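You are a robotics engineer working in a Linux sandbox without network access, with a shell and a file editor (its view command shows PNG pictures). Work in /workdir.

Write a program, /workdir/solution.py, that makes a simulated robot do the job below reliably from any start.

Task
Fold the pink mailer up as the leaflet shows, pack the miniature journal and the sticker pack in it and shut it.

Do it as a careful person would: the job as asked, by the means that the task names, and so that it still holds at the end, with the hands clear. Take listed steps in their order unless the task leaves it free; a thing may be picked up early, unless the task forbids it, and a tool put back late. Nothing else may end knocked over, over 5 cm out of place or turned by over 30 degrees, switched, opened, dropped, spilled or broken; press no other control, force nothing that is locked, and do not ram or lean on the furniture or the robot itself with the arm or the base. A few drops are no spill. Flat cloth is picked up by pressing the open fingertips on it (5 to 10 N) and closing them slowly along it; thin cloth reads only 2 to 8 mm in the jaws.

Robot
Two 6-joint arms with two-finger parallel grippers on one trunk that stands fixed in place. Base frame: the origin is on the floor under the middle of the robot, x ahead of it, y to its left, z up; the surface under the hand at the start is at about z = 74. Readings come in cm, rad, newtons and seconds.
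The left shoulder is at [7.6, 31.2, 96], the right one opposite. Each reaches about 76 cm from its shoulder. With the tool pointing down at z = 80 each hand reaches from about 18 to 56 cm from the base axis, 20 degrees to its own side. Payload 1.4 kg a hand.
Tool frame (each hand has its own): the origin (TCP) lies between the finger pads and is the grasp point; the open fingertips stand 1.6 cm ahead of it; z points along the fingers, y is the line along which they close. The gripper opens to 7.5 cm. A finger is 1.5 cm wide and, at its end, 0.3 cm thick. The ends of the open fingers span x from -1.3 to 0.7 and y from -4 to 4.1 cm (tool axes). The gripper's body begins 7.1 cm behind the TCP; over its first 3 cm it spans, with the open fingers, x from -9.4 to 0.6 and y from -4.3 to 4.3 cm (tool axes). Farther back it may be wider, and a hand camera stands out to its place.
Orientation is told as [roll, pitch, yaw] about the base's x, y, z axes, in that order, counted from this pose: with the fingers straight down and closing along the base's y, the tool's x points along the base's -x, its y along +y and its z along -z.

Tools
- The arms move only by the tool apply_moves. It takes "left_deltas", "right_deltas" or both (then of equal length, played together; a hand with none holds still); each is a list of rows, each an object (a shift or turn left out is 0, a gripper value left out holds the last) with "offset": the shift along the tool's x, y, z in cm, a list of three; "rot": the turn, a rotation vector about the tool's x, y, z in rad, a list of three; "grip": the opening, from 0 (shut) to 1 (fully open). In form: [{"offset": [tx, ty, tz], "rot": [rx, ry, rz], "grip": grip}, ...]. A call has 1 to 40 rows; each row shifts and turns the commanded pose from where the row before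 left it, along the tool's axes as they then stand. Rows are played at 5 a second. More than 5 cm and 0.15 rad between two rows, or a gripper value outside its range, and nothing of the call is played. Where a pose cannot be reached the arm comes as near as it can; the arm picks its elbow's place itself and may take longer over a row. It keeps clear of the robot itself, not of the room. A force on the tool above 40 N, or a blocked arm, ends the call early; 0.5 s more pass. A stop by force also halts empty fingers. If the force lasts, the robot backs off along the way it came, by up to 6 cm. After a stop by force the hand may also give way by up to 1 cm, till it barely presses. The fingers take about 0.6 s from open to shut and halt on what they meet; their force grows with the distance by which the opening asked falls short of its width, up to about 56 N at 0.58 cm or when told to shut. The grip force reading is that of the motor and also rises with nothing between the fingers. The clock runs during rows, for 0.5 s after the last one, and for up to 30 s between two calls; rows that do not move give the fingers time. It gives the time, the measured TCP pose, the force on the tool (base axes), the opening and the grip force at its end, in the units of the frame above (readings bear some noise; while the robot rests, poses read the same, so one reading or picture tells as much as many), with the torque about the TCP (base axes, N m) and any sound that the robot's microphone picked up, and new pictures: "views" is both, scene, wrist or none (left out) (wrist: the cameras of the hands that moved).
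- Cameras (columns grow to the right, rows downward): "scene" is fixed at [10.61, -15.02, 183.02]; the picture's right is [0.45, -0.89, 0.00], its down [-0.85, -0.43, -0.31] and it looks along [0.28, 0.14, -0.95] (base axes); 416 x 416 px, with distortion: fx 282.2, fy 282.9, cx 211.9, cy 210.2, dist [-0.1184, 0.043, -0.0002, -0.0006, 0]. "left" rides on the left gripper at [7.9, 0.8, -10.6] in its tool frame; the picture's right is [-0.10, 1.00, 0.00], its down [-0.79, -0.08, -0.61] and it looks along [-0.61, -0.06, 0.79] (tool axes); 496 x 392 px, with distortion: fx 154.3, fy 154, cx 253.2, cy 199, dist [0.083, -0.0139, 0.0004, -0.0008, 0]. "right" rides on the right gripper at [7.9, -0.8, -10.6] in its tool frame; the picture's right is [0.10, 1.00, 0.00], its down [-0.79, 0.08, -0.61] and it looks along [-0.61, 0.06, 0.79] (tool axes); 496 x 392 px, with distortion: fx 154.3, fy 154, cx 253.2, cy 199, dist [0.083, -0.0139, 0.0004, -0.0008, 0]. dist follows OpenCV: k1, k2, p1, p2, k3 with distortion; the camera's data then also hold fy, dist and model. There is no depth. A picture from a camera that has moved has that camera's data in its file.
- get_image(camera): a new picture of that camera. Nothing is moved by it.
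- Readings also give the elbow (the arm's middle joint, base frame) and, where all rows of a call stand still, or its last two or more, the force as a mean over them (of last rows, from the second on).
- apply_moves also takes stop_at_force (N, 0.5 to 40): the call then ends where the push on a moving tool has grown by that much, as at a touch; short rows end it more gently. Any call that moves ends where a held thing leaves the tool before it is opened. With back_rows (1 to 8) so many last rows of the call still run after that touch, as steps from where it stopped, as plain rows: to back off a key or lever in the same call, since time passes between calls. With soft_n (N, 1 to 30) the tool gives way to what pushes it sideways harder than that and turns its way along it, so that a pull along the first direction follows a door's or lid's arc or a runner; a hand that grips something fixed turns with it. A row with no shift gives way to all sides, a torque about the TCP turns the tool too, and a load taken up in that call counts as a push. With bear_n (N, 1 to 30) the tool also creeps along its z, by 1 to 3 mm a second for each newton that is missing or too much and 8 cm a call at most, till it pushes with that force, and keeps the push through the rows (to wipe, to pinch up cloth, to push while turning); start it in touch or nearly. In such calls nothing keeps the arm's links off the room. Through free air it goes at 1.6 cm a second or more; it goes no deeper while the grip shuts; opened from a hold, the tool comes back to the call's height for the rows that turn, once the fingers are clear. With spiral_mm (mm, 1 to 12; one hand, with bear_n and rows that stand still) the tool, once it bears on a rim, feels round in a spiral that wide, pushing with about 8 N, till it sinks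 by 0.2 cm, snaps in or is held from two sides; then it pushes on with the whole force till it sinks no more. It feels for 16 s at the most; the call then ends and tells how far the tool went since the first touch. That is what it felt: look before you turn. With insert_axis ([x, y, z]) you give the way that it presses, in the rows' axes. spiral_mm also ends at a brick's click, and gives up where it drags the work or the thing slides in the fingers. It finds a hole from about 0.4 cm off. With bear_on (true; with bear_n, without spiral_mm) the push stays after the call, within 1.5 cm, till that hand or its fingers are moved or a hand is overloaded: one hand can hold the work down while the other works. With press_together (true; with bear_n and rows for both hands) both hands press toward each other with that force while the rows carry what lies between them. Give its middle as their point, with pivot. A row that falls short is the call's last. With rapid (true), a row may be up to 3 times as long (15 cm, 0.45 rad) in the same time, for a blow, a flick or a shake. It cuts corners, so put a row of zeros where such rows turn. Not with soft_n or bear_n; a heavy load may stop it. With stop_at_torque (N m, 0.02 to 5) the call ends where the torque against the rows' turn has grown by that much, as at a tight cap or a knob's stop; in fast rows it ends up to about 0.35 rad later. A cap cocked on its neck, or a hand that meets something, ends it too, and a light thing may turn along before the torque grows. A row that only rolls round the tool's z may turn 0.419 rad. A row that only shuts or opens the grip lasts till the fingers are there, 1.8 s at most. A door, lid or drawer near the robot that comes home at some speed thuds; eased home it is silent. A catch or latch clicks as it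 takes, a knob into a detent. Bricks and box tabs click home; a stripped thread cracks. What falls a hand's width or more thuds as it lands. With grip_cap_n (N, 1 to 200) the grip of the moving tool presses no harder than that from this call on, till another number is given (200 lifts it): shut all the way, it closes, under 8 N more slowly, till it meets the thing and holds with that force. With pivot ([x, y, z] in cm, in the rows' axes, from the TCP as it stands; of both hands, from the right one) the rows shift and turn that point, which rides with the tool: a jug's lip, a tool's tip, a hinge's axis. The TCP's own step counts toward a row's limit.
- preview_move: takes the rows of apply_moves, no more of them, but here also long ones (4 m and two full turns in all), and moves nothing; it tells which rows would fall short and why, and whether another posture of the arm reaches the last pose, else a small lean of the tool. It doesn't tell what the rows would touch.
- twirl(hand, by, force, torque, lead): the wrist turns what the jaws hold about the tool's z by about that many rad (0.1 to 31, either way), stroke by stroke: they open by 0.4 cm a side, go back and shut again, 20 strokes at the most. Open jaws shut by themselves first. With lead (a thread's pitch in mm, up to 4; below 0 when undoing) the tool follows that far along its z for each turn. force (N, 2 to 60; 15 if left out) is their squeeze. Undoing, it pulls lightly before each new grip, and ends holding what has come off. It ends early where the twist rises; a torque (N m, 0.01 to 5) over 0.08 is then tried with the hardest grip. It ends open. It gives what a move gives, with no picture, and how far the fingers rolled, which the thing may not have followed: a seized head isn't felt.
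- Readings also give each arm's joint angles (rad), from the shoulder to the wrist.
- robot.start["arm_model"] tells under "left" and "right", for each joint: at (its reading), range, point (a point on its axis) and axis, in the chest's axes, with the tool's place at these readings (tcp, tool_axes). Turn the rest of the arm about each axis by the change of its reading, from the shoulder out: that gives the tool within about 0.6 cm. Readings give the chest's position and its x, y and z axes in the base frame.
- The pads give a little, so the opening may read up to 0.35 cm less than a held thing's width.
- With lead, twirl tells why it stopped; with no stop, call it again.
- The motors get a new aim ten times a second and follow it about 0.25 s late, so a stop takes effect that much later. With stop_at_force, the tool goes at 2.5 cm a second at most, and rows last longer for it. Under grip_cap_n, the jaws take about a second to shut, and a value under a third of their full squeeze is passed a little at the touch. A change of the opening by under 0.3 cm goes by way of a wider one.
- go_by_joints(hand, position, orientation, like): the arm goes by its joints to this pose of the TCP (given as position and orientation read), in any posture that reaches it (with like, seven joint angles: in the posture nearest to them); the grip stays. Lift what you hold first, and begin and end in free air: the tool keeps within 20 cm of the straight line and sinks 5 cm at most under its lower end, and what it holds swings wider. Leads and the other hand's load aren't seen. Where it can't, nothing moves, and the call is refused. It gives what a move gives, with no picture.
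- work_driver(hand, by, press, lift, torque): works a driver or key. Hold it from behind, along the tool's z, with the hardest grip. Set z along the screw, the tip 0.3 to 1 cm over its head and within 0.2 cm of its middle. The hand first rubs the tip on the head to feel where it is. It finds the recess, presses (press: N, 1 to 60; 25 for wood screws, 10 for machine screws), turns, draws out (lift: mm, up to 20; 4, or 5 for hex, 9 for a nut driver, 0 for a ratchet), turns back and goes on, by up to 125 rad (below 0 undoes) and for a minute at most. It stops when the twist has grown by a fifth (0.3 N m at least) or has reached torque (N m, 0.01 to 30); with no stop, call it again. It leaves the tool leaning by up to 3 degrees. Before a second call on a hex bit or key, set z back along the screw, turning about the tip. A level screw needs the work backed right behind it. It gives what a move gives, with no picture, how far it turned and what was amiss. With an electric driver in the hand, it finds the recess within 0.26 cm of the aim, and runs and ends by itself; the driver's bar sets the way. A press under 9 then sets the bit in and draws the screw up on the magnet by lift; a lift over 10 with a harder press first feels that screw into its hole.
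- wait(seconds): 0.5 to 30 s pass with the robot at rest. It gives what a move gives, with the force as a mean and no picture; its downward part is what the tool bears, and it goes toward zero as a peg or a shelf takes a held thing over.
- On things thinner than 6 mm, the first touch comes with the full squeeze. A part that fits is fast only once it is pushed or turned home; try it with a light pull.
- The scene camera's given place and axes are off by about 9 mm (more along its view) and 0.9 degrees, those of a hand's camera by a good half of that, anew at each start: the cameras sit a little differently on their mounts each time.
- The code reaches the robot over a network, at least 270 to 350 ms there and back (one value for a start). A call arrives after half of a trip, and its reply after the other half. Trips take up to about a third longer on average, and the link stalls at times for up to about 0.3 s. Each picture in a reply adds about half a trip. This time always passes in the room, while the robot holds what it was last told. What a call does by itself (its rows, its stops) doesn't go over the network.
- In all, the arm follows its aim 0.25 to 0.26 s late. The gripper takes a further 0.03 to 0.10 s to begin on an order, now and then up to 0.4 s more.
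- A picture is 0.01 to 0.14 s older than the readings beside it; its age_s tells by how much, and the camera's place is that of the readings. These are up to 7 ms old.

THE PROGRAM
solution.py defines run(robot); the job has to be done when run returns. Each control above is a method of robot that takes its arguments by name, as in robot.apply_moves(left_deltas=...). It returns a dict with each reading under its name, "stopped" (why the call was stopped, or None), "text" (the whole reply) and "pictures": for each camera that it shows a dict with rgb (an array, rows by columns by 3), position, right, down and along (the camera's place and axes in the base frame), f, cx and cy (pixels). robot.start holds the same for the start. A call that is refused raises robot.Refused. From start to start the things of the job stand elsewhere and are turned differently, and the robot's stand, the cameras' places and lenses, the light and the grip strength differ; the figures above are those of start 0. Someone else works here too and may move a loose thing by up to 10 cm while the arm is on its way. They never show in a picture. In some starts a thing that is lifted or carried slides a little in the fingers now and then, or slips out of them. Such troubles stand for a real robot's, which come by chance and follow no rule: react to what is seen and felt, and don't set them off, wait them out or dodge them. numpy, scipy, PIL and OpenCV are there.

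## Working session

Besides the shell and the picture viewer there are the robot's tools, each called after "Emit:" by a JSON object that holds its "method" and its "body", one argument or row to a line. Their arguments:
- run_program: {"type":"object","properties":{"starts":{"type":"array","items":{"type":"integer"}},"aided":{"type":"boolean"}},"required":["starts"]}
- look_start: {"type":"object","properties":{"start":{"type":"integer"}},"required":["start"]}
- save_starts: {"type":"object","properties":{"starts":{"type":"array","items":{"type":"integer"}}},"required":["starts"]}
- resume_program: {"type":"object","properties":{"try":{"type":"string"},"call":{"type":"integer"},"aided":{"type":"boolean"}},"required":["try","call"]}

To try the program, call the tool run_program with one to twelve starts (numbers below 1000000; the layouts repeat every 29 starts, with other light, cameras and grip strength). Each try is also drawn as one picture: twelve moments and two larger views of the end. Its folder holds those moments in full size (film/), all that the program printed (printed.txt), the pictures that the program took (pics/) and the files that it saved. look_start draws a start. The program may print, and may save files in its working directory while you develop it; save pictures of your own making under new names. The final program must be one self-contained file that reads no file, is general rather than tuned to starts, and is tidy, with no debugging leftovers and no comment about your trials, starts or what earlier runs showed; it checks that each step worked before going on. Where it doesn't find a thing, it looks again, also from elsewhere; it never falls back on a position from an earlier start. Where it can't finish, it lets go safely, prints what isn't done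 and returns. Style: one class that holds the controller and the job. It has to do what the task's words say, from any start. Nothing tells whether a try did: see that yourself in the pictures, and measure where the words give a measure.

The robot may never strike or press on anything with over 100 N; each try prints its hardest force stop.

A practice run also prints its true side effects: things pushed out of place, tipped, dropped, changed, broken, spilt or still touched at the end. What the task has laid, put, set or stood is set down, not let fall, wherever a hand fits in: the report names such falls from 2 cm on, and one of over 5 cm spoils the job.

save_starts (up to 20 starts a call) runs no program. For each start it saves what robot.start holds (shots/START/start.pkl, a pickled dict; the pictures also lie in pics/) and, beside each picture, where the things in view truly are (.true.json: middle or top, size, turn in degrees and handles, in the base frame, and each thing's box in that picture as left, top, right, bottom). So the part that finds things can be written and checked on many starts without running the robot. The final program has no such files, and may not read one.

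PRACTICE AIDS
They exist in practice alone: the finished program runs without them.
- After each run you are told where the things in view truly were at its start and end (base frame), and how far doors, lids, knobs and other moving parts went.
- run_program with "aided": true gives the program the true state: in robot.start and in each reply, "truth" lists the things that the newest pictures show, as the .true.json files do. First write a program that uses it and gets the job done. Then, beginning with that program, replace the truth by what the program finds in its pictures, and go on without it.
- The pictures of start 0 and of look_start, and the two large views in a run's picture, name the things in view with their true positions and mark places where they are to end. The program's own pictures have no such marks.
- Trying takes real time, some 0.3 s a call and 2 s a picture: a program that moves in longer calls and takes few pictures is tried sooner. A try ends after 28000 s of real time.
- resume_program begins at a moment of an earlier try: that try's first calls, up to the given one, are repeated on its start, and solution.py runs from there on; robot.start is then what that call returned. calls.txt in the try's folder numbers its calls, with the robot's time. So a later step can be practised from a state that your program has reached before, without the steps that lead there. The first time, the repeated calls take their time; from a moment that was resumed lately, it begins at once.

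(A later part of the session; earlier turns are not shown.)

```bash
cd /workdir; cmp solution.py dev/packer.py && cmp solution.py dev/packer_110.py && echo same; ls runs/110_start140 runs/110_start140/film; cat runs/110_start140/printed.txt; wc -l runs/110_start140/calls.txt; ls runs/110_start140/pics | tail -30
```

```text
same
runs/110_start140:
calls.txt
film
film.png
pics
printed.txt
solution.py

runs/110_start140/film:
00_0s.png
01_26s.png
02_67s.png
03_91s.png
04_117s.png
05_151s.png
06_215s.png
07_269s.png
08_339s.png
09_420s.png
10_553s.png
11_656s.png
Trouble: the left wall did not roll over.
Trouble: it found no way there; nothing moved.
Trouble: a move ended early (left hand out of reach, approached as far as the arm can: row 1 (row 1: the arm would meet the robot's body; short by 0.7 cm and 0.105 rad)).
Trouble: a move ended early (left hand out of reach, approached as far as the arm can: row 1 (row 1: the arm would meet the robot's body; short by 0.7 cm and 0.105 rad)).
Not done: fold the left ears in and lock the left wall; press the left wall's top flat; fold the right ears in and lock the right wall; press the right wall's top flat; pack the journal; pack the sticker pack; fold the tuck flap; fold the lid's left wing; fold the lid's right wing; shut the lid.
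281 runs/110_start140/calls.txt
149_right.json
149_right.png
151_right.json
151_right.png
153_right.json
153_right.png
156_right.json
156_right.png
158_right.json
158_right.png
160_right.json
160_right.png
172_left.json
172_left.png
200_left.json
200_left.png
201_right.json
201_right.png
220_left.json
220_left.png
221_right.json
221_right.png
236_left.json
236_left.png
237_right.json
237_right.png
246_left.json
246_left.png
262_left.json
262_left.png
```

```bash
cd /workdir; grep -n "    def \|^def \|^class " dev/packer.py
```

```text
103:def blank_panels():
105:    def both(half):
108:    def mirrored(points, sx, sy=1):
142:def sin(degrees):
146:def cos(degrees):
150:def blend(at, table):
155:def unit(v):
160:def turn(vector):
164:def turn_of(matrix):
168:def grip_of(opening):
172:def shifted(stop, shift):
176:def tool_axes(fingers, camera_side):
183:def tilted(hand, tilt):
194:def middle_of(placing):
199:def project(picture, camera, points):
214:def sample(image, pixels):
220:def chroma(rgb):
226:class Trouble(Exception):
230:class MailerPacker:
233:    def __init__(self, robot):
257:    def steps(self):
274:    def do_job(self):
286:    def attempt(self, step, *arguments):
297:    def withdraw(self):
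306:    def set_down(self, hand):
317:    def back_off(self, hand):
325:    def step_aside(self, hand):
336:    def survey(self):
370:    def overview(self, hand):
379:    def clear_placing(self, placing, gap, nearer):
386:    def calibrate(self):
399:    def square_up(self):
416:    def drag_blank(self, share):
440:    def astray(self):
446:    def start_walls(self):
460:    def pinch_side(self):
476:    def scoop_side(self, hand, y, lean):
478:        def at(x, z, inward=0.0, down=0.0):
488:    def side_is_lifted(self):
498:    def at_side(self, x, z, opening, force=0):
502:    def crank_front(self):
513:    def start_back(self):
515:        def at(angle, x=11.2, z=1.2, opening=0.0, force=0.0, crease=5.9):
536:    def fold_front(self):
557:    def before_front(self, angle, share=1.0, back=0.0):
566:    def fold_back(self):
585:    def behind_lid(self, angle, moment=0.0, x=6):
594:    def build_side(self, hand):
622:    def hold_front(self, hand, lean=0):
627:        def at(y, z, opening, force=0, aside=0):
644:    def hold_side(self, hand):
656:    def fold_ear(self, hand, end):
669:    def beside_ear(self, hand, end, angle, share=1.0, gap=0.0):
683:    def stand_back(self, hand):
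685:        def at(y):
692:    def clear_wing(self, hand):
694:        def at(x, y):
701:    def roll_side(self, hand):
703:        def at(x, z):
725:    def rolling(self, hand, angles, along, outer_tip=None, force=0.8):
733:    def on_side(outer, top, inner, along, off=0.0):
738:    def astride(self, hand, outer_tip, inner_tip, y=-1.5):
743:    def seat_tabs(self, hand):
763:    def guide_tabs(self, hand, gap):
775:    def finish_side(self, hand):
793:    def on_wall(self, hand, opening, force=0, y=3.8, z=1.7, sweep=52, x=9.48):
797:    def hold_wall(self, hand, force=10, opening=0.0):
803:    def put_aside(self, hand, name):
815:    def pack(self, hand, name):
817:        def placing(x, y):
837:    def lies_inside(self, hand, name):
845:    def pick(self, hand, name, sweeps, fetch):
873:    def seek_item(self, hand, name):
895:    def best_grasp(self, hand, placing, sweeps):
903:    def pull_item(self, hand, name):
915:    def carry(self, hand, start, goal, sweep):
921:    def at_item(self, placing, sweep, height, opening):
929:    def fold_tuck(self):
947:    def hold_tuck(self, hand):
957:    def leave_tuck(self, hand):
965:    def on_tuck(self, hand, lean, bend, opening=0.0, force=0, x=5.8, beyond=3.3):
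970:    def fold_wing(self, hand):
986:    def steady_lid(self, hand):
993:    def beside_wing(self, hand, angle, share=1.0, gap=0.0, radius=4.0):
1001:    def shut_lid(self):
1024:    def bend_tuck(self):
1041:    def raise_lid(self):
1043:        def on_top(x, z, force=0):
1046:        def under(lean, x=6, force=0):
1062:    def round_corner(self, lean, bend, beyond, tilt, gap=0.0, force=(0, 0), off=0.0):
1070:    def over_lid(self, lean, tilt, force):
1075:    def brace(self, x=3.5, gap=0.0, force=0):
1080:    def on_lid(self, lean, along, bend=0, beyond=0):
1086:    def lean(self):
1092:    def check(self, name, least, view=SIDE_VIEW):
1098:    def inspect(self, slid, *hands, view=SIDE_VIEW):
1109:    def glance(self, hand):
1114:    def centre_tray(self):
1125:    def at(self, place, R, opening=None, force=(0, 0, 0)):
1130:    def in_box(self, pose):
1135:    def place_of(self, hand):
1139:    def stop(self, hand, place, tilt, opening=0.0, force=(0, 0, 0), ground=False, finger=0):
1150:    def over(self, hand, place, tilt, opening=0.0, force=(0, 0, 0)):
1154:    def parked(self, hand):
1158:    def reaching(self, hand, *stop, **options):
1162:    def stretched(self, hand, stop):
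1167:    def touching(self, stop, hand, push):
1172:    def turned(self, stop, crease, degrees):
1178:    def tipped(self, stop, hand, degrees):
1184:    def in_reach(self, hand, stop):
1190:    def clearance(self, hand, stop):
1199:    def move(self, hand, *stops, step=1.0, **options):
1203:    def move_both(self, stops, step=1.0, **options):
1206:    def swing(self, stops, **options):
1212:    def grip(self, hand, opening, **options):
1215:    def release(self, hand, opening):
1221:    def press(self, hand, spot, tilt, force, above=1.5):
1226:    def pressing(self, hand, spot, tilt, force):
1231:    def touch_down(self, hand, stop, above):
1236:    def rise(self, hand, height):
1242:    def let_go(self, hand, opening=5, height=9):
1248:    def dwell(self, seconds=6):
1252:    def settle(self, hand, tolerance):
1265:    def line_tracks(self, stops, step):
1284:    def joint_track(self, hand, stop):
1295:    def play(self, tracks, resumes=RESUMES, **options):
1313:    def note(self, reply):
1318:    def rows_left(self, tracks, first, reason, resumes):
1336:    def row(self, hand, q, opening, force):
1349:    def anchor(self, hand):
1357:    def lead(self, hand):
1367:    def learn_servo(self, hand):
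1376:    def joint_miss(self, hand):
1382:    def read_chain(self, hand):
1390:    def forward(self, hand, q, twists=None):
1405:    def gravity(self, hand, q):
1415:    def true_forward(self, hand, q, terms=None, heading=None):
1422:    def solve(self, hand, pose, q, twists=None):
1435:    def inverse(self, hand, pose, q=None):
1444:    def posture(self, hand, pose, q):
1446:        def misses(q):
1459:    def read_pose(self, hand):
1464:    def joints(self, hand):
1467:    def width(self, hand):
1470:    def where(self, hand):
1474:    def aimed(self, hand):
1480:    def build_blank(self):
1498:    def box_pose(self, state=None):
1502:    def panel_poses(self, state=None):
1511:    def fold(self, name):
1515:    def spread(self, name):
1519:    def expect(self, name, degrees, spread):
1523:    def doubt(self, index, spread, value=None):
1530:    def may_have_slid(self, distance):
1535:    def first_hit(self, poses, eye, rays):
1546:    def on_blank(self, points, placing):
1554:    def snap(self, hand):
1564:    def camera(self, picture, state=None):
1572:    def given_camera(picture):
1576:    def given_mount(self, hand):
1582:    def fit_mount(self, hand, pictures):
1596:        def mounted(x):
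1599:        def misses(x):
1615:    def finger_edges(self, width):
1631:    def edge_normals(picture, camera, points, tangents, outward):
1639:    def behind_gripper(self, picture, camera, points):
1650:    def top_view(self, picture):
1657:    def pinkness(self, rgb, camera):
1665:    def find_blank(self, picture):
1674:    def guess_blank(self, picture):
1692:    def track_blank(self, picture):
1703:    def track(self, picture, reaches=(12, 7, 4, 3), need=0.4, guess=None):
1724:    def search(self, picture):
1733:        def score(index, value):
1747:    def match_edges(self, picture, state, reach):
1777:    def edge_geometry(self, state, eye):
1788:    def edge_jacobian(self, picture, state, index, normals):
1811:    def find_item(self, picture, name):
1819:        def misses(placing):
1829:    def item_cells(self, picture, name):
1841:    def map_table(self, pictures):
1861:    def room_at(self, points):
1866:def run(robot):
```

```bash
cd /workdir; sed -n 1,335p dev/packer.py
```

```text
"""Folds the pink roll-end mailer, packs the journal and the sticker pack in it, and shuts it.

One Kalman filter holds the errors of both arms, the mailer's pose and the angles of its creases; it is fed with
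the card's outline in the hand cameras' pictures. The arms are soft, so a force is exerted by aiming beyond the
card, and each crease is bent well past its angle, since card springs back.

Lengths are in cm, forces in N, folds and tilts in degrees, and other angles in radians. The mailer's frame has its
origin on the table under the middle of the floor panel, x towards its right wall, y towards its lid and z up.
A placing is (x, y, yaw) on the table; the bench is the placing at which the mailer is worked on. A hand's pose
is the pair (place of the shut fingertips, rotation of the tool).
"""
import re
from collections import namedtuple
from contextlib import suppress

import cv2
import numpy as np
from scipy.optimize import least_squares
from scipy.spatial.transform import Rotation

X, Y, Z = np.eye(3)
HANDS = ("left", "right")
SIDE = {"left": -1, "right": 1}
OTHER = {"left": "right", "right": "left"}

# A waypoint: the fingertips' place, the tool's rotation, the opening, and the force to exert there.
Stop = namedtuple("Stop", "place axes opening force", defaults=(None, np.zeros(3)))

ITEMS = {"journal": np.array([5.4, 7.8, 1.8]), "sticker pack": np.array([5.0, 7.0, 1.6])}
CARD = 0.17  # the card's thickness
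AHEAD = -np.pi / 2  # the mailer's yaw with its lid away from the robot
DRAG = 5  # the force with which a fingertip presses on the blank to slide it
ATTEMPTS = 4  # of each step
RESUMES = 4  # of a move that is stopped harmlessly
WIDE = (24, 12, 7, 4, 3)  # the reaches, in pixels, of a wide search for the card's outline
CELL = 0.25  # the size of a cell of the table's map
TABLE = np.stack(np.meshgrid(np.arange(0, 92, CELL), np.arange(-72, 72, CELL), indexing="ij"), -1)

# The hand's shape in the tool's axes. TIP is counted from the TCP, and the rest from TIP.
TIP = np.array([0.1, 0.0, 1.6])
TOUCH = 0.22  # the height of TIP over what the fingertips touch
FULL_OPENING = 7.5
FINGER_OUTLINE = np.array([[0.65, 0.165, 1.6], [0.69, 0.627, -1.07], [0.76, 2.24, -5.0]]) - TIP
GRIPPER_OUTLINE = np.array([[0.55, 6.5, -10], [0.55, 6.5, -6.6], [0.55, 2.5, -6.5], [0.55, 0.9, -2.7],
                            [0.55, 0.4, 0.2], [0.55, 0, 0.3]])
HAND_HULL = np.array([[0, 0, 0], [-9.5, 5, -8], [-9.5, -5, -8], [0.6, 5, -8], [0.6, -5, -8], [-9.5, 5, -12],
                      [-9.5, -5, -12], [11.5, 0, -14.5], [-8, 3.5, -22], [-8, -3.5, -22], [-1, 3.5, -22],
                      [-1, -3.5, -22]])

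# An arm's six joints among its seven readings, a middling posture, the margins at both ends of their ranges,
# and how they follow their commands.
JOINTS = [0, 1, 3, 4, 5, 6]
READY = [0.3, 0.6, 1.6, 0.6, 1.57, 0]
EASY_RANGE = np.array([[0.1, 0.1, 0.42, 0.1, 0.16, 0.1], [-0.1, -0.1, -0.3, -0.1, -0.16, -0.1]])
JOINT_DRAG = np.array([0.0065, 0.006, 0.005, 0.014, 0.014, 0.016])
JOINT_DRAG_PER_LOAD = np.array([0, 0.0021, 0.003, 0.005, 0, 0])
JOINT_BIAS_PER_LOAD = np.array([0, -0.0003, -0.00055, -0.006, -0.01, 0])
JOINT_SCATTER = np.array([0.003, 0.006, 0.005, 0.009, 0.007, 0.008])
JOINT_STIFFNESS = np.array([80, 80, 80, 10, 10, 10])
JOINT_LAG = np.array([0, 0, 0, 0.5, 0.5, 0.5])

# The filter's state: each arm's error terms, the mailer's pose, its folds, and a hand's slack in one picture.
ARM = {"left": slice(0, 60), "right": slice(60, 120)}
BOX, FOLDS, SLACK = slice(120, 126), slice(126, 142), slice(142, 148)
PLACING = [120, 121, 125]

# An arm's error terms: joint zeros, sag, play, and a small twist at each joint and at the tool.
ARM_PRIOR = np.r_[[0] * 6, 0, 0, 0, 0.008, 0.015, 0, -0.002, -0.001, -0.001, -0.002, -0.003, -0.004, [0] * 42]
ARM_SPREAD = np.r_[0.012, 0.015, 0.015, 0.04, 0.04, 0.04, 0, 0.002, 0.002, 0.008, 0.008, 0, [0.0015] * 3, [0.0025] * 3,
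                   ([0.1] * 3 + [0.004] * 3) * 6, [0.25] * 3, [0.01] * 3]

# Views, each as the fingertips' place and then the tilt. The first two sets tell the most about an arm's errors.
FIRST_VIEWS = [(12, 0, 18, 0, 5, 10), (15, 0, 11, 55, 20, 20), (12, -1, 12, 50, 50, -60), (0, 7, 10, 0, 40, -60),
               (23, -2, 16, 0, 20, -70)]
CLOSE_VIEWS = [(23, -2, 9, 10, 20, -50), (-1, -1, 5, 10, 15, 20), (12, -6, 10, 0, 50, 60), (6, 10, 6, 25, 50, 40),
               (20, 1, 10, 50, 5, 70), (19, -9, 17, 25, 25, 70), (10, -11, 8, 30, 0, 90), (3, -3, 6, 40, 35, -40),
               (14, 2, 10, 55, -5, -60), (12, -1, 11, 60, 35, -70)]
SIDE_VIEW, FRONT_VIEW, LID_VIEW = (19, 0, 12, 10, 0, 75), (17, -3, 12, 20, 10, 0), (19, 1, 12, 30, 25, 0)

# Rows for rolling a side: where its three panels point, how far along the inner wall the inner fingertip lies,
# the x and z of the outer fingertip, and the push. A side whose top crease is bent is lifted by its outer wall;
# one that has been rolled before and has sprung back is kept upright by the outer finger.
LIFT_STRAIGHT = [((20, 45, 45), 2.6), ((45, 74, 79), 2.9), ((70, 101, 107), 3.2, (13.2, 6.8)),
                 ((86, 118, 125), 3.8, (11.7, 6.1))]
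LIFT_CREASED = [((22, 22, 22), -0.2, None, 2), ((45, 45, 45), -1, None, 2), ((65, 65, 65), -1.3, None, 1.5),
                ((84, 84, 84), -1.3), ((84, 100, 110), 0, (11, 5.6)), ((86, 122, 132), 3.8, (10.9, 5.5))]
ROLL = [((88, 146, 156), 4.3, (10.8, 5), 1.5), ((88, 170, 185), 4.3, (10.6, 4.3), 2.5),
        ((88, 175, 200), 4.3, (10.4, 4), 3), ((88, 175, 215), 4.3, (10.3, 3.3), 3),
        ((89, 175, 228), 4.3, (10.2, 2.8), 3)]
ROLL_AGAIN = [((90, 100, 110), 0, (10.3, 5.4)), ((90, 125, 135), 3, (9.9, 5.2)), ((90, 150, 160), 3.1, (9.9, 4.8)),
              ((90, 170, 185), 3.2, (9.9, 4.3), 2), ((90, 175, 205), 3.5, (9.9, 3.7), 2.5),
              ((90, 175, 218), 3.9, (10, 3.1), 3), ROLL[-1]]

# Rows for shutting: the back wall's fold, the lid's lean, the flap's bend, how far along the flap the fingertip lies,
# the hand's tilt, the other finger's gap to the lid, and the push.
SHUTTING = [(84, 3, 76, 4.1, 16, 0.8, (-0.3, -2.5)), (87, 9, 90, 3.9, 11, 0.8, (0.3, -3.5)),
            (89, 11, 104, 3.7, 6, 1, (1, -3.6)), (90, 22, 108, 3.7, 15, 0, (0.8, -3.7)),
            (90, 36, 115, 3.5, 27, 0, (2, -4)), (90, 50, 120, 3.4, 36, 0, (3, -3.5)),
            (90, 60, 119, 3.2, 42, 0, (2.8, -3)), (90, 66, 116, 3, 42, 0, (2.6, -3)),
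            (90, 70, 110, 2.8, 38, 0, (2, -2.5))]


def blank_panels():
    """The die-cut: each panel's parent, hinge point, hinge axis and outline when flat."""
    def both(half):
        return half + [(-x, y) for x, y in half[::-1]]

    def mirrored(points, sx, sy=1):
        return [(sx * x, sy * y) for x, y in points][::sx * sy]

    ear = [(9.48, 6.2), (14.65, 6.2), (15.03, 6.6), (15.03, 10.05), (12.6, 11.4), (9.48, 11.62)]
    outer = [(9.82, -5.95), (15.72, -6.03), (15.72, 6.03), (9.82, 5.95)]
    top = [(15.72, -5.62), (16.4, -5.62), (16.4, 5.62), (15.72, 5.62)]
    inner = [(16.4, -5.6), (22.15, -5.33), (22.15, -4.2), (22.45, -4.0), (22.45, -2.2), (22.15, -2.0),
             (22.15, 2.0), (22.45, 2.2), (22.45, 4.0), (22.15, 4.2), (22.15, 5.33), (16.4, 5.6)]
    wing = [(8.7, 12.1), (9.6, 12.2), (10.5, 12.65), (11.5, 13.55), (12.6, 15.0), (13.8, 16.95), (13.8, 20.95),
            (8.7, 22.7)]
    panels = {
        "floor": (None, (0, 0), (1, 0), both([(9.82, -5.9), (9.82, 5.9)])),
        "front": ("floor", (0, -5.9), (-1, 0),
                  both([(0.45, -10.8), (0.9, -11.15), (1.12, -11.8), (9.48, -11.8), (9.48, -5.9)])),
        "back": ("floor", (0, 5.9), (1, 0), both([(9.48, 5.9), (9.48, 11.8)])),
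        "lid": ("back", (0, 11.8), (1, 0), both([(8.7, 11.8), (8.7, 23.25)])),
        "tuck": ("lid", (0, 23.25), (1, 0),
                 both([(8.33, 23.25), (8.33, 27.0), (8.0, 27.95), (7.35, 28.55), (6.4, 28.8)])),
    }
    for side, s in (("left", -1), ("right", 1)):
        panels[side + " front ear"] = ("front", (s * 9.48, 0), (0, -s), mirrored(ear, s, -1))
        panels[side + " back ear"] = ("back", (s * 9.48, 0), (0, -s), mirrored(ear, s))
        panels[side + " outer"] = ("floor", (s * 9.82, 0), (0, -s), mirrored(outer, s))
        panels[side + " top"] = (side + " outer", (s * 15.72, 0), (0, -s), mirrored(top, s))
        panels[side + " inner"] = (side + " top", (s * 16.4, 0), (0, -s), mirrored(inner, s))
        panels[side + " wing"] = ("lid", (s * 8.7, 0), (0, -s), mirrored(wing, s))
    return {name: (parent, np.array([*point, 0.1]), np.array([*axis, 0.0]), np.array(outline))
            for name, (parent, point, axis, outline) in panels.items()}


PANELS = blank_panels()
NAMES = list(PANELS)


def sin(degrees):
    return np.sin(np.radians(degrees))


def cos(degrees):
    return np.cos(np.radians(degrees))


def blend(at, table):
    """Interpolates the rows of a table."""
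    return [np.interp(at, list(table), column) for column in zip(*table.values())]


def unit(v):
    v = np.asarray(v, float)
    return v / (np.linalg.norm(v, axis=-1, keepdims=True) + 1e-12)


def turn(vector):
    return cv2.Rodrigues(np.asarray(vector, float))[0]


def turn_of(matrix):
    return Rotation.from_matrix(matrix).as_rotvec()


def grip_of(opening):
    return float(np.clip(opening / FULL_OPENING, 0, 1))


def shifted(stop, shift):
    return stop._replace(place=stop.place + shift)


def tool_axes(fingers, camera_side):
    """The tool's rotation with its fingers along one direction and its camera towards another."""
    z = unit(fingers)
    y = unit(np.cross(z, camera_side))
    return np.column_stack([np.cross(y, z), y, z])


def tilted(hand, tilt):
    """A tool's rotation in the mailer's frame.

    tilt: degrees by which the fingers point inwards and towards the lid, by which the camera is swung
    from the front wall to the hand's own side, and by which the fingers then point away from the camera.
    """
    inward, forward, spin, sweep = np.radians([*tilt, 0][:4])
    R = turn(X * forward) @ turn(Y * inward * SIDE[hand]) @ turn(Z * spin * SIDE[hand]) @ turn(X * sweep)
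    return R @ tool_axes(-Z, -Y)


def middle_of(placing):
    """The middle of the flat blank when it lies at a placing (x, y, yaw)."""
    return placing[:2] + 3 * turn(Z * placing[2])[:2, 1]


def project(picture, camera, points):
    """Pixels of points for a camera pose (place, rotation), and which of them are in the picture."""
    local = (points - camera[0]) @ camera[1]
    depth = np.maximum(local[..., 2], 0.3)
    x, y = local[..., 0] / depth, local[..., 1] / depth
    seen = (local[..., 2] > 1) & (x * x + y * y < 3.6)
    r2 = np.minimum(x * x + y * y, 3.6)
    k1, k2, p1, p2, k3 = picture.get("dist", np.zeros(5))
    radial = 1 + r2 * (k1 + r2 * (k2 + r2 * k3))
    u = picture["f"] * (x * radial + 2 * p1 * x * y + p2 * (r2 + 2 * x * x)) + picture["cx"]
    v = picture.get("fy", picture["f"]) * (y * radial + p1 * (r2 + 2 * y * y) + 2 * p2 * x * y) + picture["cy"]
    rows, columns = picture["rgb"].shape[:2]
    return np.stack([u, v], -1), seen & (u > 3) & (v > 3) & (u < columns - 4) & (v < rows - 4)


def sample(image, pixels):
    grid = np.atleast_3d(pixels.reshape(-1, pixels.shape[-2], 2)).astype(np.float32)
    values = cv2.remap(np.asarray(image, np.float32), grid, None, cv2.INTER_LINEAR, borderMode=cv2.BORDER_REPLICATE)
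    return values.reshape(pixels.shape[:-1] + image.shape[2:])


def chroma(rgb):
    """How magenta colours are, which warm or cool light leaves alone, and how warm they are."""
    red, green, blue = np.moveaxis(np.log(np.asarray(rgb, np.float32) + 4), -1, 0)
    return red + blue - 2 * green, red - blue


class Trouble(Exception):
    """A step that did not work."""


class MailerPacker:
    """The controller of both arms and their cameras, and the job."""

    def __init__(self, robot):
        self.robot = robot
        self.now = robot.start
        self.chain = {hand: self.read_chain(hand) for hand in HANDS}
        self.state = np.r_[ARM_PRIOR, ARM_PRIOR, 42, 0, 74, 0, 0, -np.pi / 2, np.zeros(22)]
        self.cov = np.diag(np.r_[ARM_SPREAD, ARM_SPREAD, 3, 3, 0.5, 0.002, 0.002, 0.2, np.zeros(22)] ** 2)
        self.aim = {hand: self.joints(hand) for hand in HANDS}
        self.sent = {hand: self.forward(hand, self.aim[hand])[:2] for hand in HANDS}
        self.heading = {hand: np.zeros(6) for hand in HANDS}
        self.trim = {hand: np.zeros(6) for hand in HANDS}
        self.force = {hand: np.zeros(3) for hand in HANDS}
        self.behind = {hand: False for hand in HANDS}
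        self.servo = {hand: np.tile([1.0, 0], (6, 1)) for hand in HANDS}
        self.servo_cov = {hand: np.tile(np.diag([0.15, 0.004]) ** 2, (6, 1, 1)) for hand in HANDS}
        self.opening = {hand: FULL_OPENING for hand in HANDS}
        self.card_warmth = {hand: 0.3 for hand in HANDS}
        self.told_mount = {hand: self.given_mount(hand) for hand in HANDS}
        self.mount = dict(self.told_mount)
        self.sounds, self.carrying, self.failures = [], None, 0
        self.items, self.room, self.edge, self.bench = {}, np.full(TABLE.shape[:2], 99.0), 20, np.array([40, 0, AHEAD])
        self.build_blank()

    # ---------------------------------------------------------------- the job

    def steps(self):
        """The job's steps in their order: what is to be done, and how."""
        items = list(zip(HANDS, ITEMS))
        return [("find the mailer", self.survey),
                *[(f"move the {name} out of the way", self.put_aside, hand, name) for hand, name in items],
                ("lay the blank straight", self.calibrate),
                ("start the creases of the front and back walls", self.start_walls),
                ("fold the front wall up", self.fold_front),
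                ("fold the back wall up", self.fold_back),
                *[step for hand in HANDS for step in (
                    (f"fold the {hand} ears in and lock the {hand} wall", self.build_side, hand),
                    (f"press the {hand} wall's top flat", self.finish_side, hand))],
                *[(f"pack the {name}", self.pack, hand, name) for hand, name in items],
                ("fold the tuck flap", self.fold_tuck),
                *[(f"fold the lid's {hand} wing", self.fold_wing, hand) for hand in HANDS],
                ("shut the lid", self.shut_lid)]

    def do_job(self):
        """Takes the steps in their order, and tells what is left if one of them cannot be done."""
        steps = self.steps()
        while steps and self.attempt(*steps[0][1:]):
            del steps[0]
        with suppress(Trouble, self.robot.Refused):
            self.swing({hand: self.parked(hand) for hand in HANDS})
        if steps:
            print("Not done: " + "; ".join(step[0] for step in steps) + ".")
        else:
            print("The mailer is folded, packed and shut.")

    def attempt(self, step, *arguments):
        """Tries a step until its own check passes; tells whether it did."""
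        for self.failures in range(ATTEMPTS):
            try:
                step(*arguments)
                return True
            except (Trouble, self.robot.Refused) as trouble:
                print(f"Trouble: {trouble}.")
                self.withdraw()
        return False

    def withdraw(self):
        """Sets down what is carried, lets go of the card, and takes both hands back and aside, the holding one last."""
        order = sorted(HANDS, key=lambda hand: (self.width(hand) > self.opening[hand] + 0.08, -self.force[hand][2]))
        for way_out in (self.set_down, self.back_off, self.step_aside):
            for hand in order:
                with suppress(Trouble, self.robot.Refused):
                    way_out(hand)
        self.may_have_slid(3)

    def set_down(self, hand):
        """Puts an item that a hand still holds on the table, beside the mailer."""
        if self.width(hand) > max(4, self.opening[hand] + 1):
            place, R = self.aimed(hand)
            x, y, z = self.place_of(hand)
            aside = self.stop(hand, [max(x, 22), y, 0], (0, 0, 0)).place if self.fold("back") > 60 else place
            heights = self.state[BOX][2] + np.array([z if x > 20 else 8.5] * 2 + [0.7])
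            self.move(hand, *[Stop(np.r_[spot[:2], height], R) for spot, height in zip((place, aside, aside), heights)])
        if self.carrying == hand:
            self.release(hand, FULL_OPENING)

    def back_off(self, hand):
        """Opens a hand a little and draws it back along its fingers."""
        place, R = self.aimed(hand)
        self.move(hand, Stop(place, R))
        self.release(hand, min(self.width(hand) + 2, FULL_OPENING) * (self.width(hand) > 0.08))
        if place[2] < self.state[BOX][2] + 12 or self.place_of(hand)[0] < 14:
            self.move(hand, Stop(place - 8 * R[:, 2], R), step=1.5)

    def step_aside(self, hand):
        """Takes a hand out to its own side of the mailer."""
        x, y, z = self.place_of(hand)
        if x < 20 and self.fold("back") > 10:
            if z < 8 and abs(self.lean()) < 20:
                self.rise(hand, 9)
            beside = self.stop(hand, [21, y, max(z, 9)], (0, 0, 0)).place
            self.move(hand, Stop(beside, self.aimed(hand)[1]), self.reaching(hand, [21, -1, 12], (30, 5, 20)), step=2)

    # ---------------------------------------------------------------- finding the blank and laying it straight
```

```bash
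cd /workdir; sed -n 560,802p dev/packer.py
```

```text
        hook = np.interp(angle, [10, 70], [1, 0]) * (1.2 * out + [0, 0.2, -0.8] + 0.3 * across)
        place = [2.8, -5.9 - back, 0.1] + 4.7 * out - 0.3 * across + hook
        force = np.interp(angle, [10, 28, 90, 135], [0, 4, 4.8, 6]) * across - np.interp(angle, [30, 70], [4, 0]) * out
        tilt = np.interp(angle, [10, 90], [12, 25]), np.interp(angle, [10, 100], [14, 30]), 90
        return self.stop("left", place, tilt, 0, share * force)

    def fold_back(self):
        """Pushes the back wall, by the lid, well past upright."""
        if self.failures:
            self.inspect(1, *HANDS)
        start = np.clip(self.fold("back") - 12, 12, 60)
        self.expect("back", 75, 18)
        self.expect("left wing", 15, 12)
        self.swing({"left": self.stop("left", [19, 0, 12], (45, 0, 0)),
                    "right": self.stop("right", [16, -2, 9], (50, 0, 0))})
        self.press("right", [13.5, -3], (50, 0, 0), -25 * Z, above=5)
        self.move("left", self.behind_lid(start, x=19), self.behind_lid(start), step=2)
        for part in np.array_split(np.linspace(start, 147, 12), 4):
            moments = np.interp(part, [start + 12, start + 55, 140], [0, 0.2, 0.28])
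            self.move("left", *map(self.behind_lid, part, moments), step=1.5)
        self.dwell(10)
        self.move("left", *[self.behind_lid(a) for a in np.linspace(135, 66, 5)], self.behind_lid(66, x=18), step=2)
        self.rise("right", 9)
        self.check("back", 76)

    def behind_lid(self, angle, moment=0.0, x=6):
        """A stop for the left hand under the lid, with the back wall at an angle and a moment (N m) on its crease."""
        radius, inward = np.interp(angle, [110, 165], [13, 10]), np.interp(angle, [15, 30, 115, 160], [62, 68, 60, 40])
        R = turn(X * np.radians(angle))
        place, force = [x, 5.9, 0] + R @ [0, radius, -0.7], R @ Z * 100 * moment / radius
        return self.reaching("left", place, (inward, 0, 0), 0, force)

    # ---------------------------------------------------------------- the ears and the side walls

    def build_side(self, hand):
        """Folds a side's two ears in, rolls its wall over them and presses the tabs home."""
        other = OTHER[hand]
        self.bench = np.array([max(39, self.edge + 7), 0, AHEAD])
        if self.failures:
            self.inspect(1, *HANDS)
        if hand == "left":
            self.hold_front(other, lean=3.5)
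        else:
            self.hold_side(other)
        self.inspect(1, hand)
        for end, name in ((-1, " front ear"), (1, " back ear")):
            if self.fold(hand + name) < 45:
                self.fold_ear(hand, end)
        self.expect("back", 80, 8 if hand == "left" else 3)
        self.expect(hand + " wing", 10, 15)
        self.inspect(0.7, hand)
        if hand == "left" and not self.fold("left outer") > 20:
            self.stand_back(hand)
        elif self.fold("right wing") > 12:
            self.clear_wing(hand)
        self.roll_side(hand)
        self.seat_tabs(hand)
        for name, degrees in ((" front ear", 90), (" back ear", 90), (" outer", 90), (" top", 83), (" inner", 97)):
            self.expect(hand + name, degrees, 0.5)
        self.expect("front", 88, 2)
        self.expect("back", 85, 3)

    def hold_front(self, hand, lean=0):
        """Takes the tray by its front wall, brings it to its place and holds it down there.

        lean: degrees by which the wall is held outwards, so that it does not bind a side's inner wall.
        """
        def at(y, z, opening, force=0, aside=0):
            return self.stop(hand, [x + aside, y - 2.6 * sin(lean), z], (25, lean, 90), opening, -force * Z)

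        x, top = 5, -5.9 - 5.9 * cos(self.fold("front"))
        self.swing({hand: at(top, 12, 5, aside=12)})
        self.move(hand, at(top, 11, 5), step=2.5)
        self.move(hand, at(top, 2.6, 5), step=1.4)
        self.move(hand, at(top, 2.6, 3), at((top - 5.9) / 2, 2.6, 1.4), at(-5.9, 2.6, 0), step=0.2)
        self.grip(hand, 0)
        if self.width(hand) < 0.08:
            raise Trouble("the front wall was missed")
        x = self.place_of(hand)[0]
        self.state[PLACING] = self.bench
        self.expect("front", 90 - lean, 2)
        self.move(hand, at(-5.9, 2.6, 0), step=0.5)
        self.move(hand, at(-5.9, 2.6, 0, 5), at(-5.9, 2.6, 0, 16))

    def hold_side(self, hand):
        """Takes the tray by a finished side wall, brings it to its place and holds it down there."""
        self.swing({hand: self.on_wall(hand, 5, 0, -1, 10, 30)})
        self.move(hand, self.hold_wall(hand, 0, 5), step=1.4)
        self.move(hand, self.hold_wall(hand, 0, 2.5), self.hold_wall(hand, 0))
        self.grip(hand, 0)
        if not 0.6 < self.width(hand) < 1.3:
            raise Trouble(f"the {hand} wall was missed")
        self.state[PLACING] = self.bench
        self.move(hand, self.hold_wall(hand, 0), step=0.5)
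        self.move(hand, self.hold_wall(hand, 4), self.hold_wall(hand))

    def fold_ear(self, hand, end):
        """Swings an ear in far enough to stay there."""
        self.swing({hand: self.stop(hand, [17.5, 0, 7], (40, 5, 0))})
        behind = self.beside_ear(hand, end, 0, 0, 1.7)
        self.move(hand, self.stop(hand, [17.5, end * 8.5, 4 if end > 0 else 7], (40, 5, 0, 8 + 8 * end)),
                  behind if end > 0 else shifted(behind, 4.5 * Z), behind, step=2)
        for part in np.array_split(np.linspace(0, 147 + 4 * end, 12), 2):
            self.move(hand, *[self.beside_ear(hand, end, a, min(a / 30, 1)) for a in part])
        self.dwell()
        self.move(hand, *[self.beside_ear(hand, end, a, 0) for a in (140, 120, 105, 90, 75, 60)],
                  self.stop(hand, [17.5, 0, 5], (45, 15, -15)), step=1.5)
        self.expect(f"{hand} {'front' if end < 0 else 'back'} ear", 85, 15)

    def beside_ear(self, hand, end, angle, share=1.0, gap=0.0):
        """A stop behind the front (end -1) or back (end 1) ear at an angle, with a share of the force that bends it."""
        out, across = np.array([cos(angle), -end * sin(angle), 0]), np.array([-sin(angle), -end * cos(angle), 0])
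        if end < 0:
            y, z, *tilt = blend(angle, {0: (-5.9, 2.6, 32, 25, -60), 100: (-5.9, 2.6, 32, 28, -60),
                                        140: (-5.9, 2.6, 30, 20, -65)})
        else:
            y, z, *tilt = blend(angle, {0: (6.4, 2.8, 56, -3, 5), 40: (6.3, 2.8, 55, 5, 0), 60: (6.3, 3, 55, 20, -20),
                                        80: (6.3, 3.2, 55, 35, -40), 100: (6.4, 3.3, 56, 42, -45),
                                        130: (6.7, 3.3, 53, 50, -58)})
            tilt.append(np.interp(angle, [0, 40], [16, 0]))
        stop = self.stop(hand, [9.48, y, z] + 4.1 * out - gap * across, tilt, 0, 1.3 * share * across)
        return self.touching(stop, hand, across)

    def stand_back(self, hand):
        """Nudges the back wall upright, so that its ear is in the side wall's way no longer."""
        def at(y):
            return self.reaching(hand, [18, y, 13], (58, 0, 0))

        self.move(hand, at(-1), at(12), self.behind_lid(58), step=2.5)
        self.move(hand, self.behind_lid(75), self.behind_lid(91))
        self.move(hand, self.behind_lid(70), at(11), at(0), step=2.5)

    def clear_wing(self, hand):
        """Pushes a wing of the lid back, out of the side wall's way."""
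        def at(x, y):
            return self.stop(hand, [x, y, 13], (20, 50, 0))

        self.move(hand, at(15, 0), at(12.5, 2.5), step=2.5)
        self.move(hand, at(12.5, 9), at(12.5, 3))
        self.move(hand, at(18, 0), step=2.5)

    def roll_side(self, hand):
        """Raises a side from below, then opens the jaws over it so that one finger turns the inner wall down."""
        def at(x, z):
            return self.stop(hand, [x, -1.5, z], (55, 0, 0, 20), ground=True)

        rows = (LIFT_CREASED if hand == "left" or self.failures else LIFT_STRAIGHT) + ROLL
        if self.fold(hand + " outer") > 30:
            rows = LIFT_CREASED[:-2] + ROLL_AGAIN
        for name in (" outer", " top", " inner"):
            self.expect(hand + name, 45, 20)
        if hand == "right":
            self.move("left", self.hold_wall("left", 2), self.tipped(self.hold_wall("left", 2), "left", 8.5))
        self.move(hand, at(24, 6), at(23.5, 0.6), step=2.5)
        self.move(hand, at(20.6, 0.6), at(19.5, 1))
        if hand == "right":
            self.move("left", self.hold_wall("left", 2), self.hold_wall("left", 14))
        if hand == "left" or self.failures:
            self.move(hand, at(17.6, 0.9))
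        for row in rows[:-3]:
            self.move(hand, self.rolling(hand, *row), step=0.6)
        self.move(hand, *[self.rolling(hand, *row) for row in rows[-3:]], step=0.6)
        if self.width(hand) > self.opening[hand] + 0.7:
            raise Trouble(f"the {hand} wall has jammed in the jaws")

    def rolling(self, hand, angles, along, outer_tip=None, force=0.8):
        """The stop for one of the rows that roll a side."""
        tip = self.on_side(*angles, along, 0.2)
        stop = self.astride(hand, tip + [0.0057, -0.0082] if outer_tip is None else outer_tip, tip)
        push = force * np.array([-max(sin(angles[2]), 0), 0, cos(angles[2])])
        return stop._replace(force=self.stop(hand, 0 * Z, (0, 0, 0), 0, push).force)

    @staticmethod
    def on_side(outer, top, inner, along, off=0.0):
        """The x and z of a spot of the inner wall, with the side's three panels pointing at these angles."""
        angles, lengths = np.array([outer, top, inner, inner - 90]), np.array([5.9, 0.68, along, off])
        return np.array([9.82 + lengths @ cos(angles), 0.1 + lengths @ sin(angles)])

    def astride(self, hand, outer_tip, inner_tip, y=-1.5):
        """A stop with the two fingertips at these x and z."""
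        (x, z), (dx, dz) = np.add(outer_tip, inner_tip) / 2, np.subtract(inner_tip, outer_tip)
        return self.stop(hand, [x, y, z], (np.degrees(np.arctan2(dz, -dx)), 0, 0, 28), np.hypot(dx, dz))

    def seat_tabs(self, hand):
        """Squeezes the rolled wall, then presses its top with the gripper's rail till the tabs click home."""
        self.sounds = []
        self.move(hand, self.on_wall(hand, 4, 0, -1.2, 2.8, 28, 8.3), self.on_wall(hand, 3.6, 0, 3.6, 2.1, x=8.5),
                  step=0.6)
        self.move(hand, self.on_wall(hand, 2.3, 0, 3.6, 2, x=9), self.on_wall(hand, 1.4, 0, 3.5, 2.4), step=0.15)
        self.grip(hand, 0)
        if not 0.6 < self.width(hand) < 2:
            raise Trouble(f"the {hand} wall did not roll over")
        for force, gap in ((15, 0.13), (17, 0.1), (17, 0.16), (20, 0.12), (20, 0.07), (22, 0.18)):
            self.move(hand, self.on_wall(hand, 1.4, force / 2), self.on_wall(hand, 1.6, force))
            self.grip(hand, 0)
            self.grip(hand, 0, grip_cap_n=3)
            self.grip(hand, 1.6, grip_cap_n=200)
            if "click" not in self.sounds:
                self.guide_tabs(hand, gap)
            if "click" in self.sounds:
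                return
        raise Trouble(f"the {hand} wall's tabs did not click home")

    def guide_tabs(self, hand, gap):
        """Presses a wall's top while the jaws, a small gap wider than the wall, keep its tabs over their slots."""
        self.move(hand, self.on_wall(hand, 1.6, 10), self.on_wall(hand, 1.6, 0, 3.7, 2.2))
        self.grip(hand, 0)
        snug = self.width(hand) + gap
        self.grip(hand, snug)
        settling = [self.on_wall(hand, snug, 0, 3.7, 2.2)] * 10
        self.move(hand, *settling, *[self.on_wall(hand, snug, force) for force in np.linspace(0, 20, 10)])
        self.dwell(2)
        self.grip(hand, 1.6)
        self.dwell(1.5)

    def finish_side(self, hand):
        """Presses the tops of the locked walls flat and lets go of the tray."""
        locked = HANDS[:HANDS.index(hand) + 1]
        if not self.failures:
            for holder in locked[:-1]:
                loose = self.hold_wall(holder, 0, 1.6)
                self.move(holder, self.hold_wall(holder, 0), loose, loose)
                self.move(holder, self.on_wall(holder, 1.6, 0, 3.5, 2.4),
                          *[self.on_wall(holder, 1.6, force) for force in (0, 7, 14)], step=0.4)
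            self.move_both({own: [self.on_wall(own, 1.6, 18), self.on_wall(own, 1.6, 22)] for own in locked})
            self.dwell(4)
            self.move_both({own: [self.on_wall(own, 1.6, 10), self.on_wall(own, 1.6), self.hold_wall(own, 0, 1.6)]
                            for own in locked}, step=0.4)
            for own in (hand, OTHER[hand]):
                self.let_go(own)
                self.step_aside(own)
        self.check("back", 75)

    def on_wall(self, hand, opening, force=0, y=3.8, z=1.7, sweep=52, x=9.48):
        """A stop with the jaws astride a side wall, so deep that the gripper's rail can bear on its top."""
        return self.stop(hand, [x, y, z], (-2, 0, 0, sweep), opening, -force * Z)

    def hold_wall(self, hand, force=10, opening=0.0):
        """A stop that grips a finished side wall at its middle."""
        return self.on_wall(hand, opening, force, 0, 2.5, 30)

    # ---------------------------------------------------------------- the journal and the sticker pack
```

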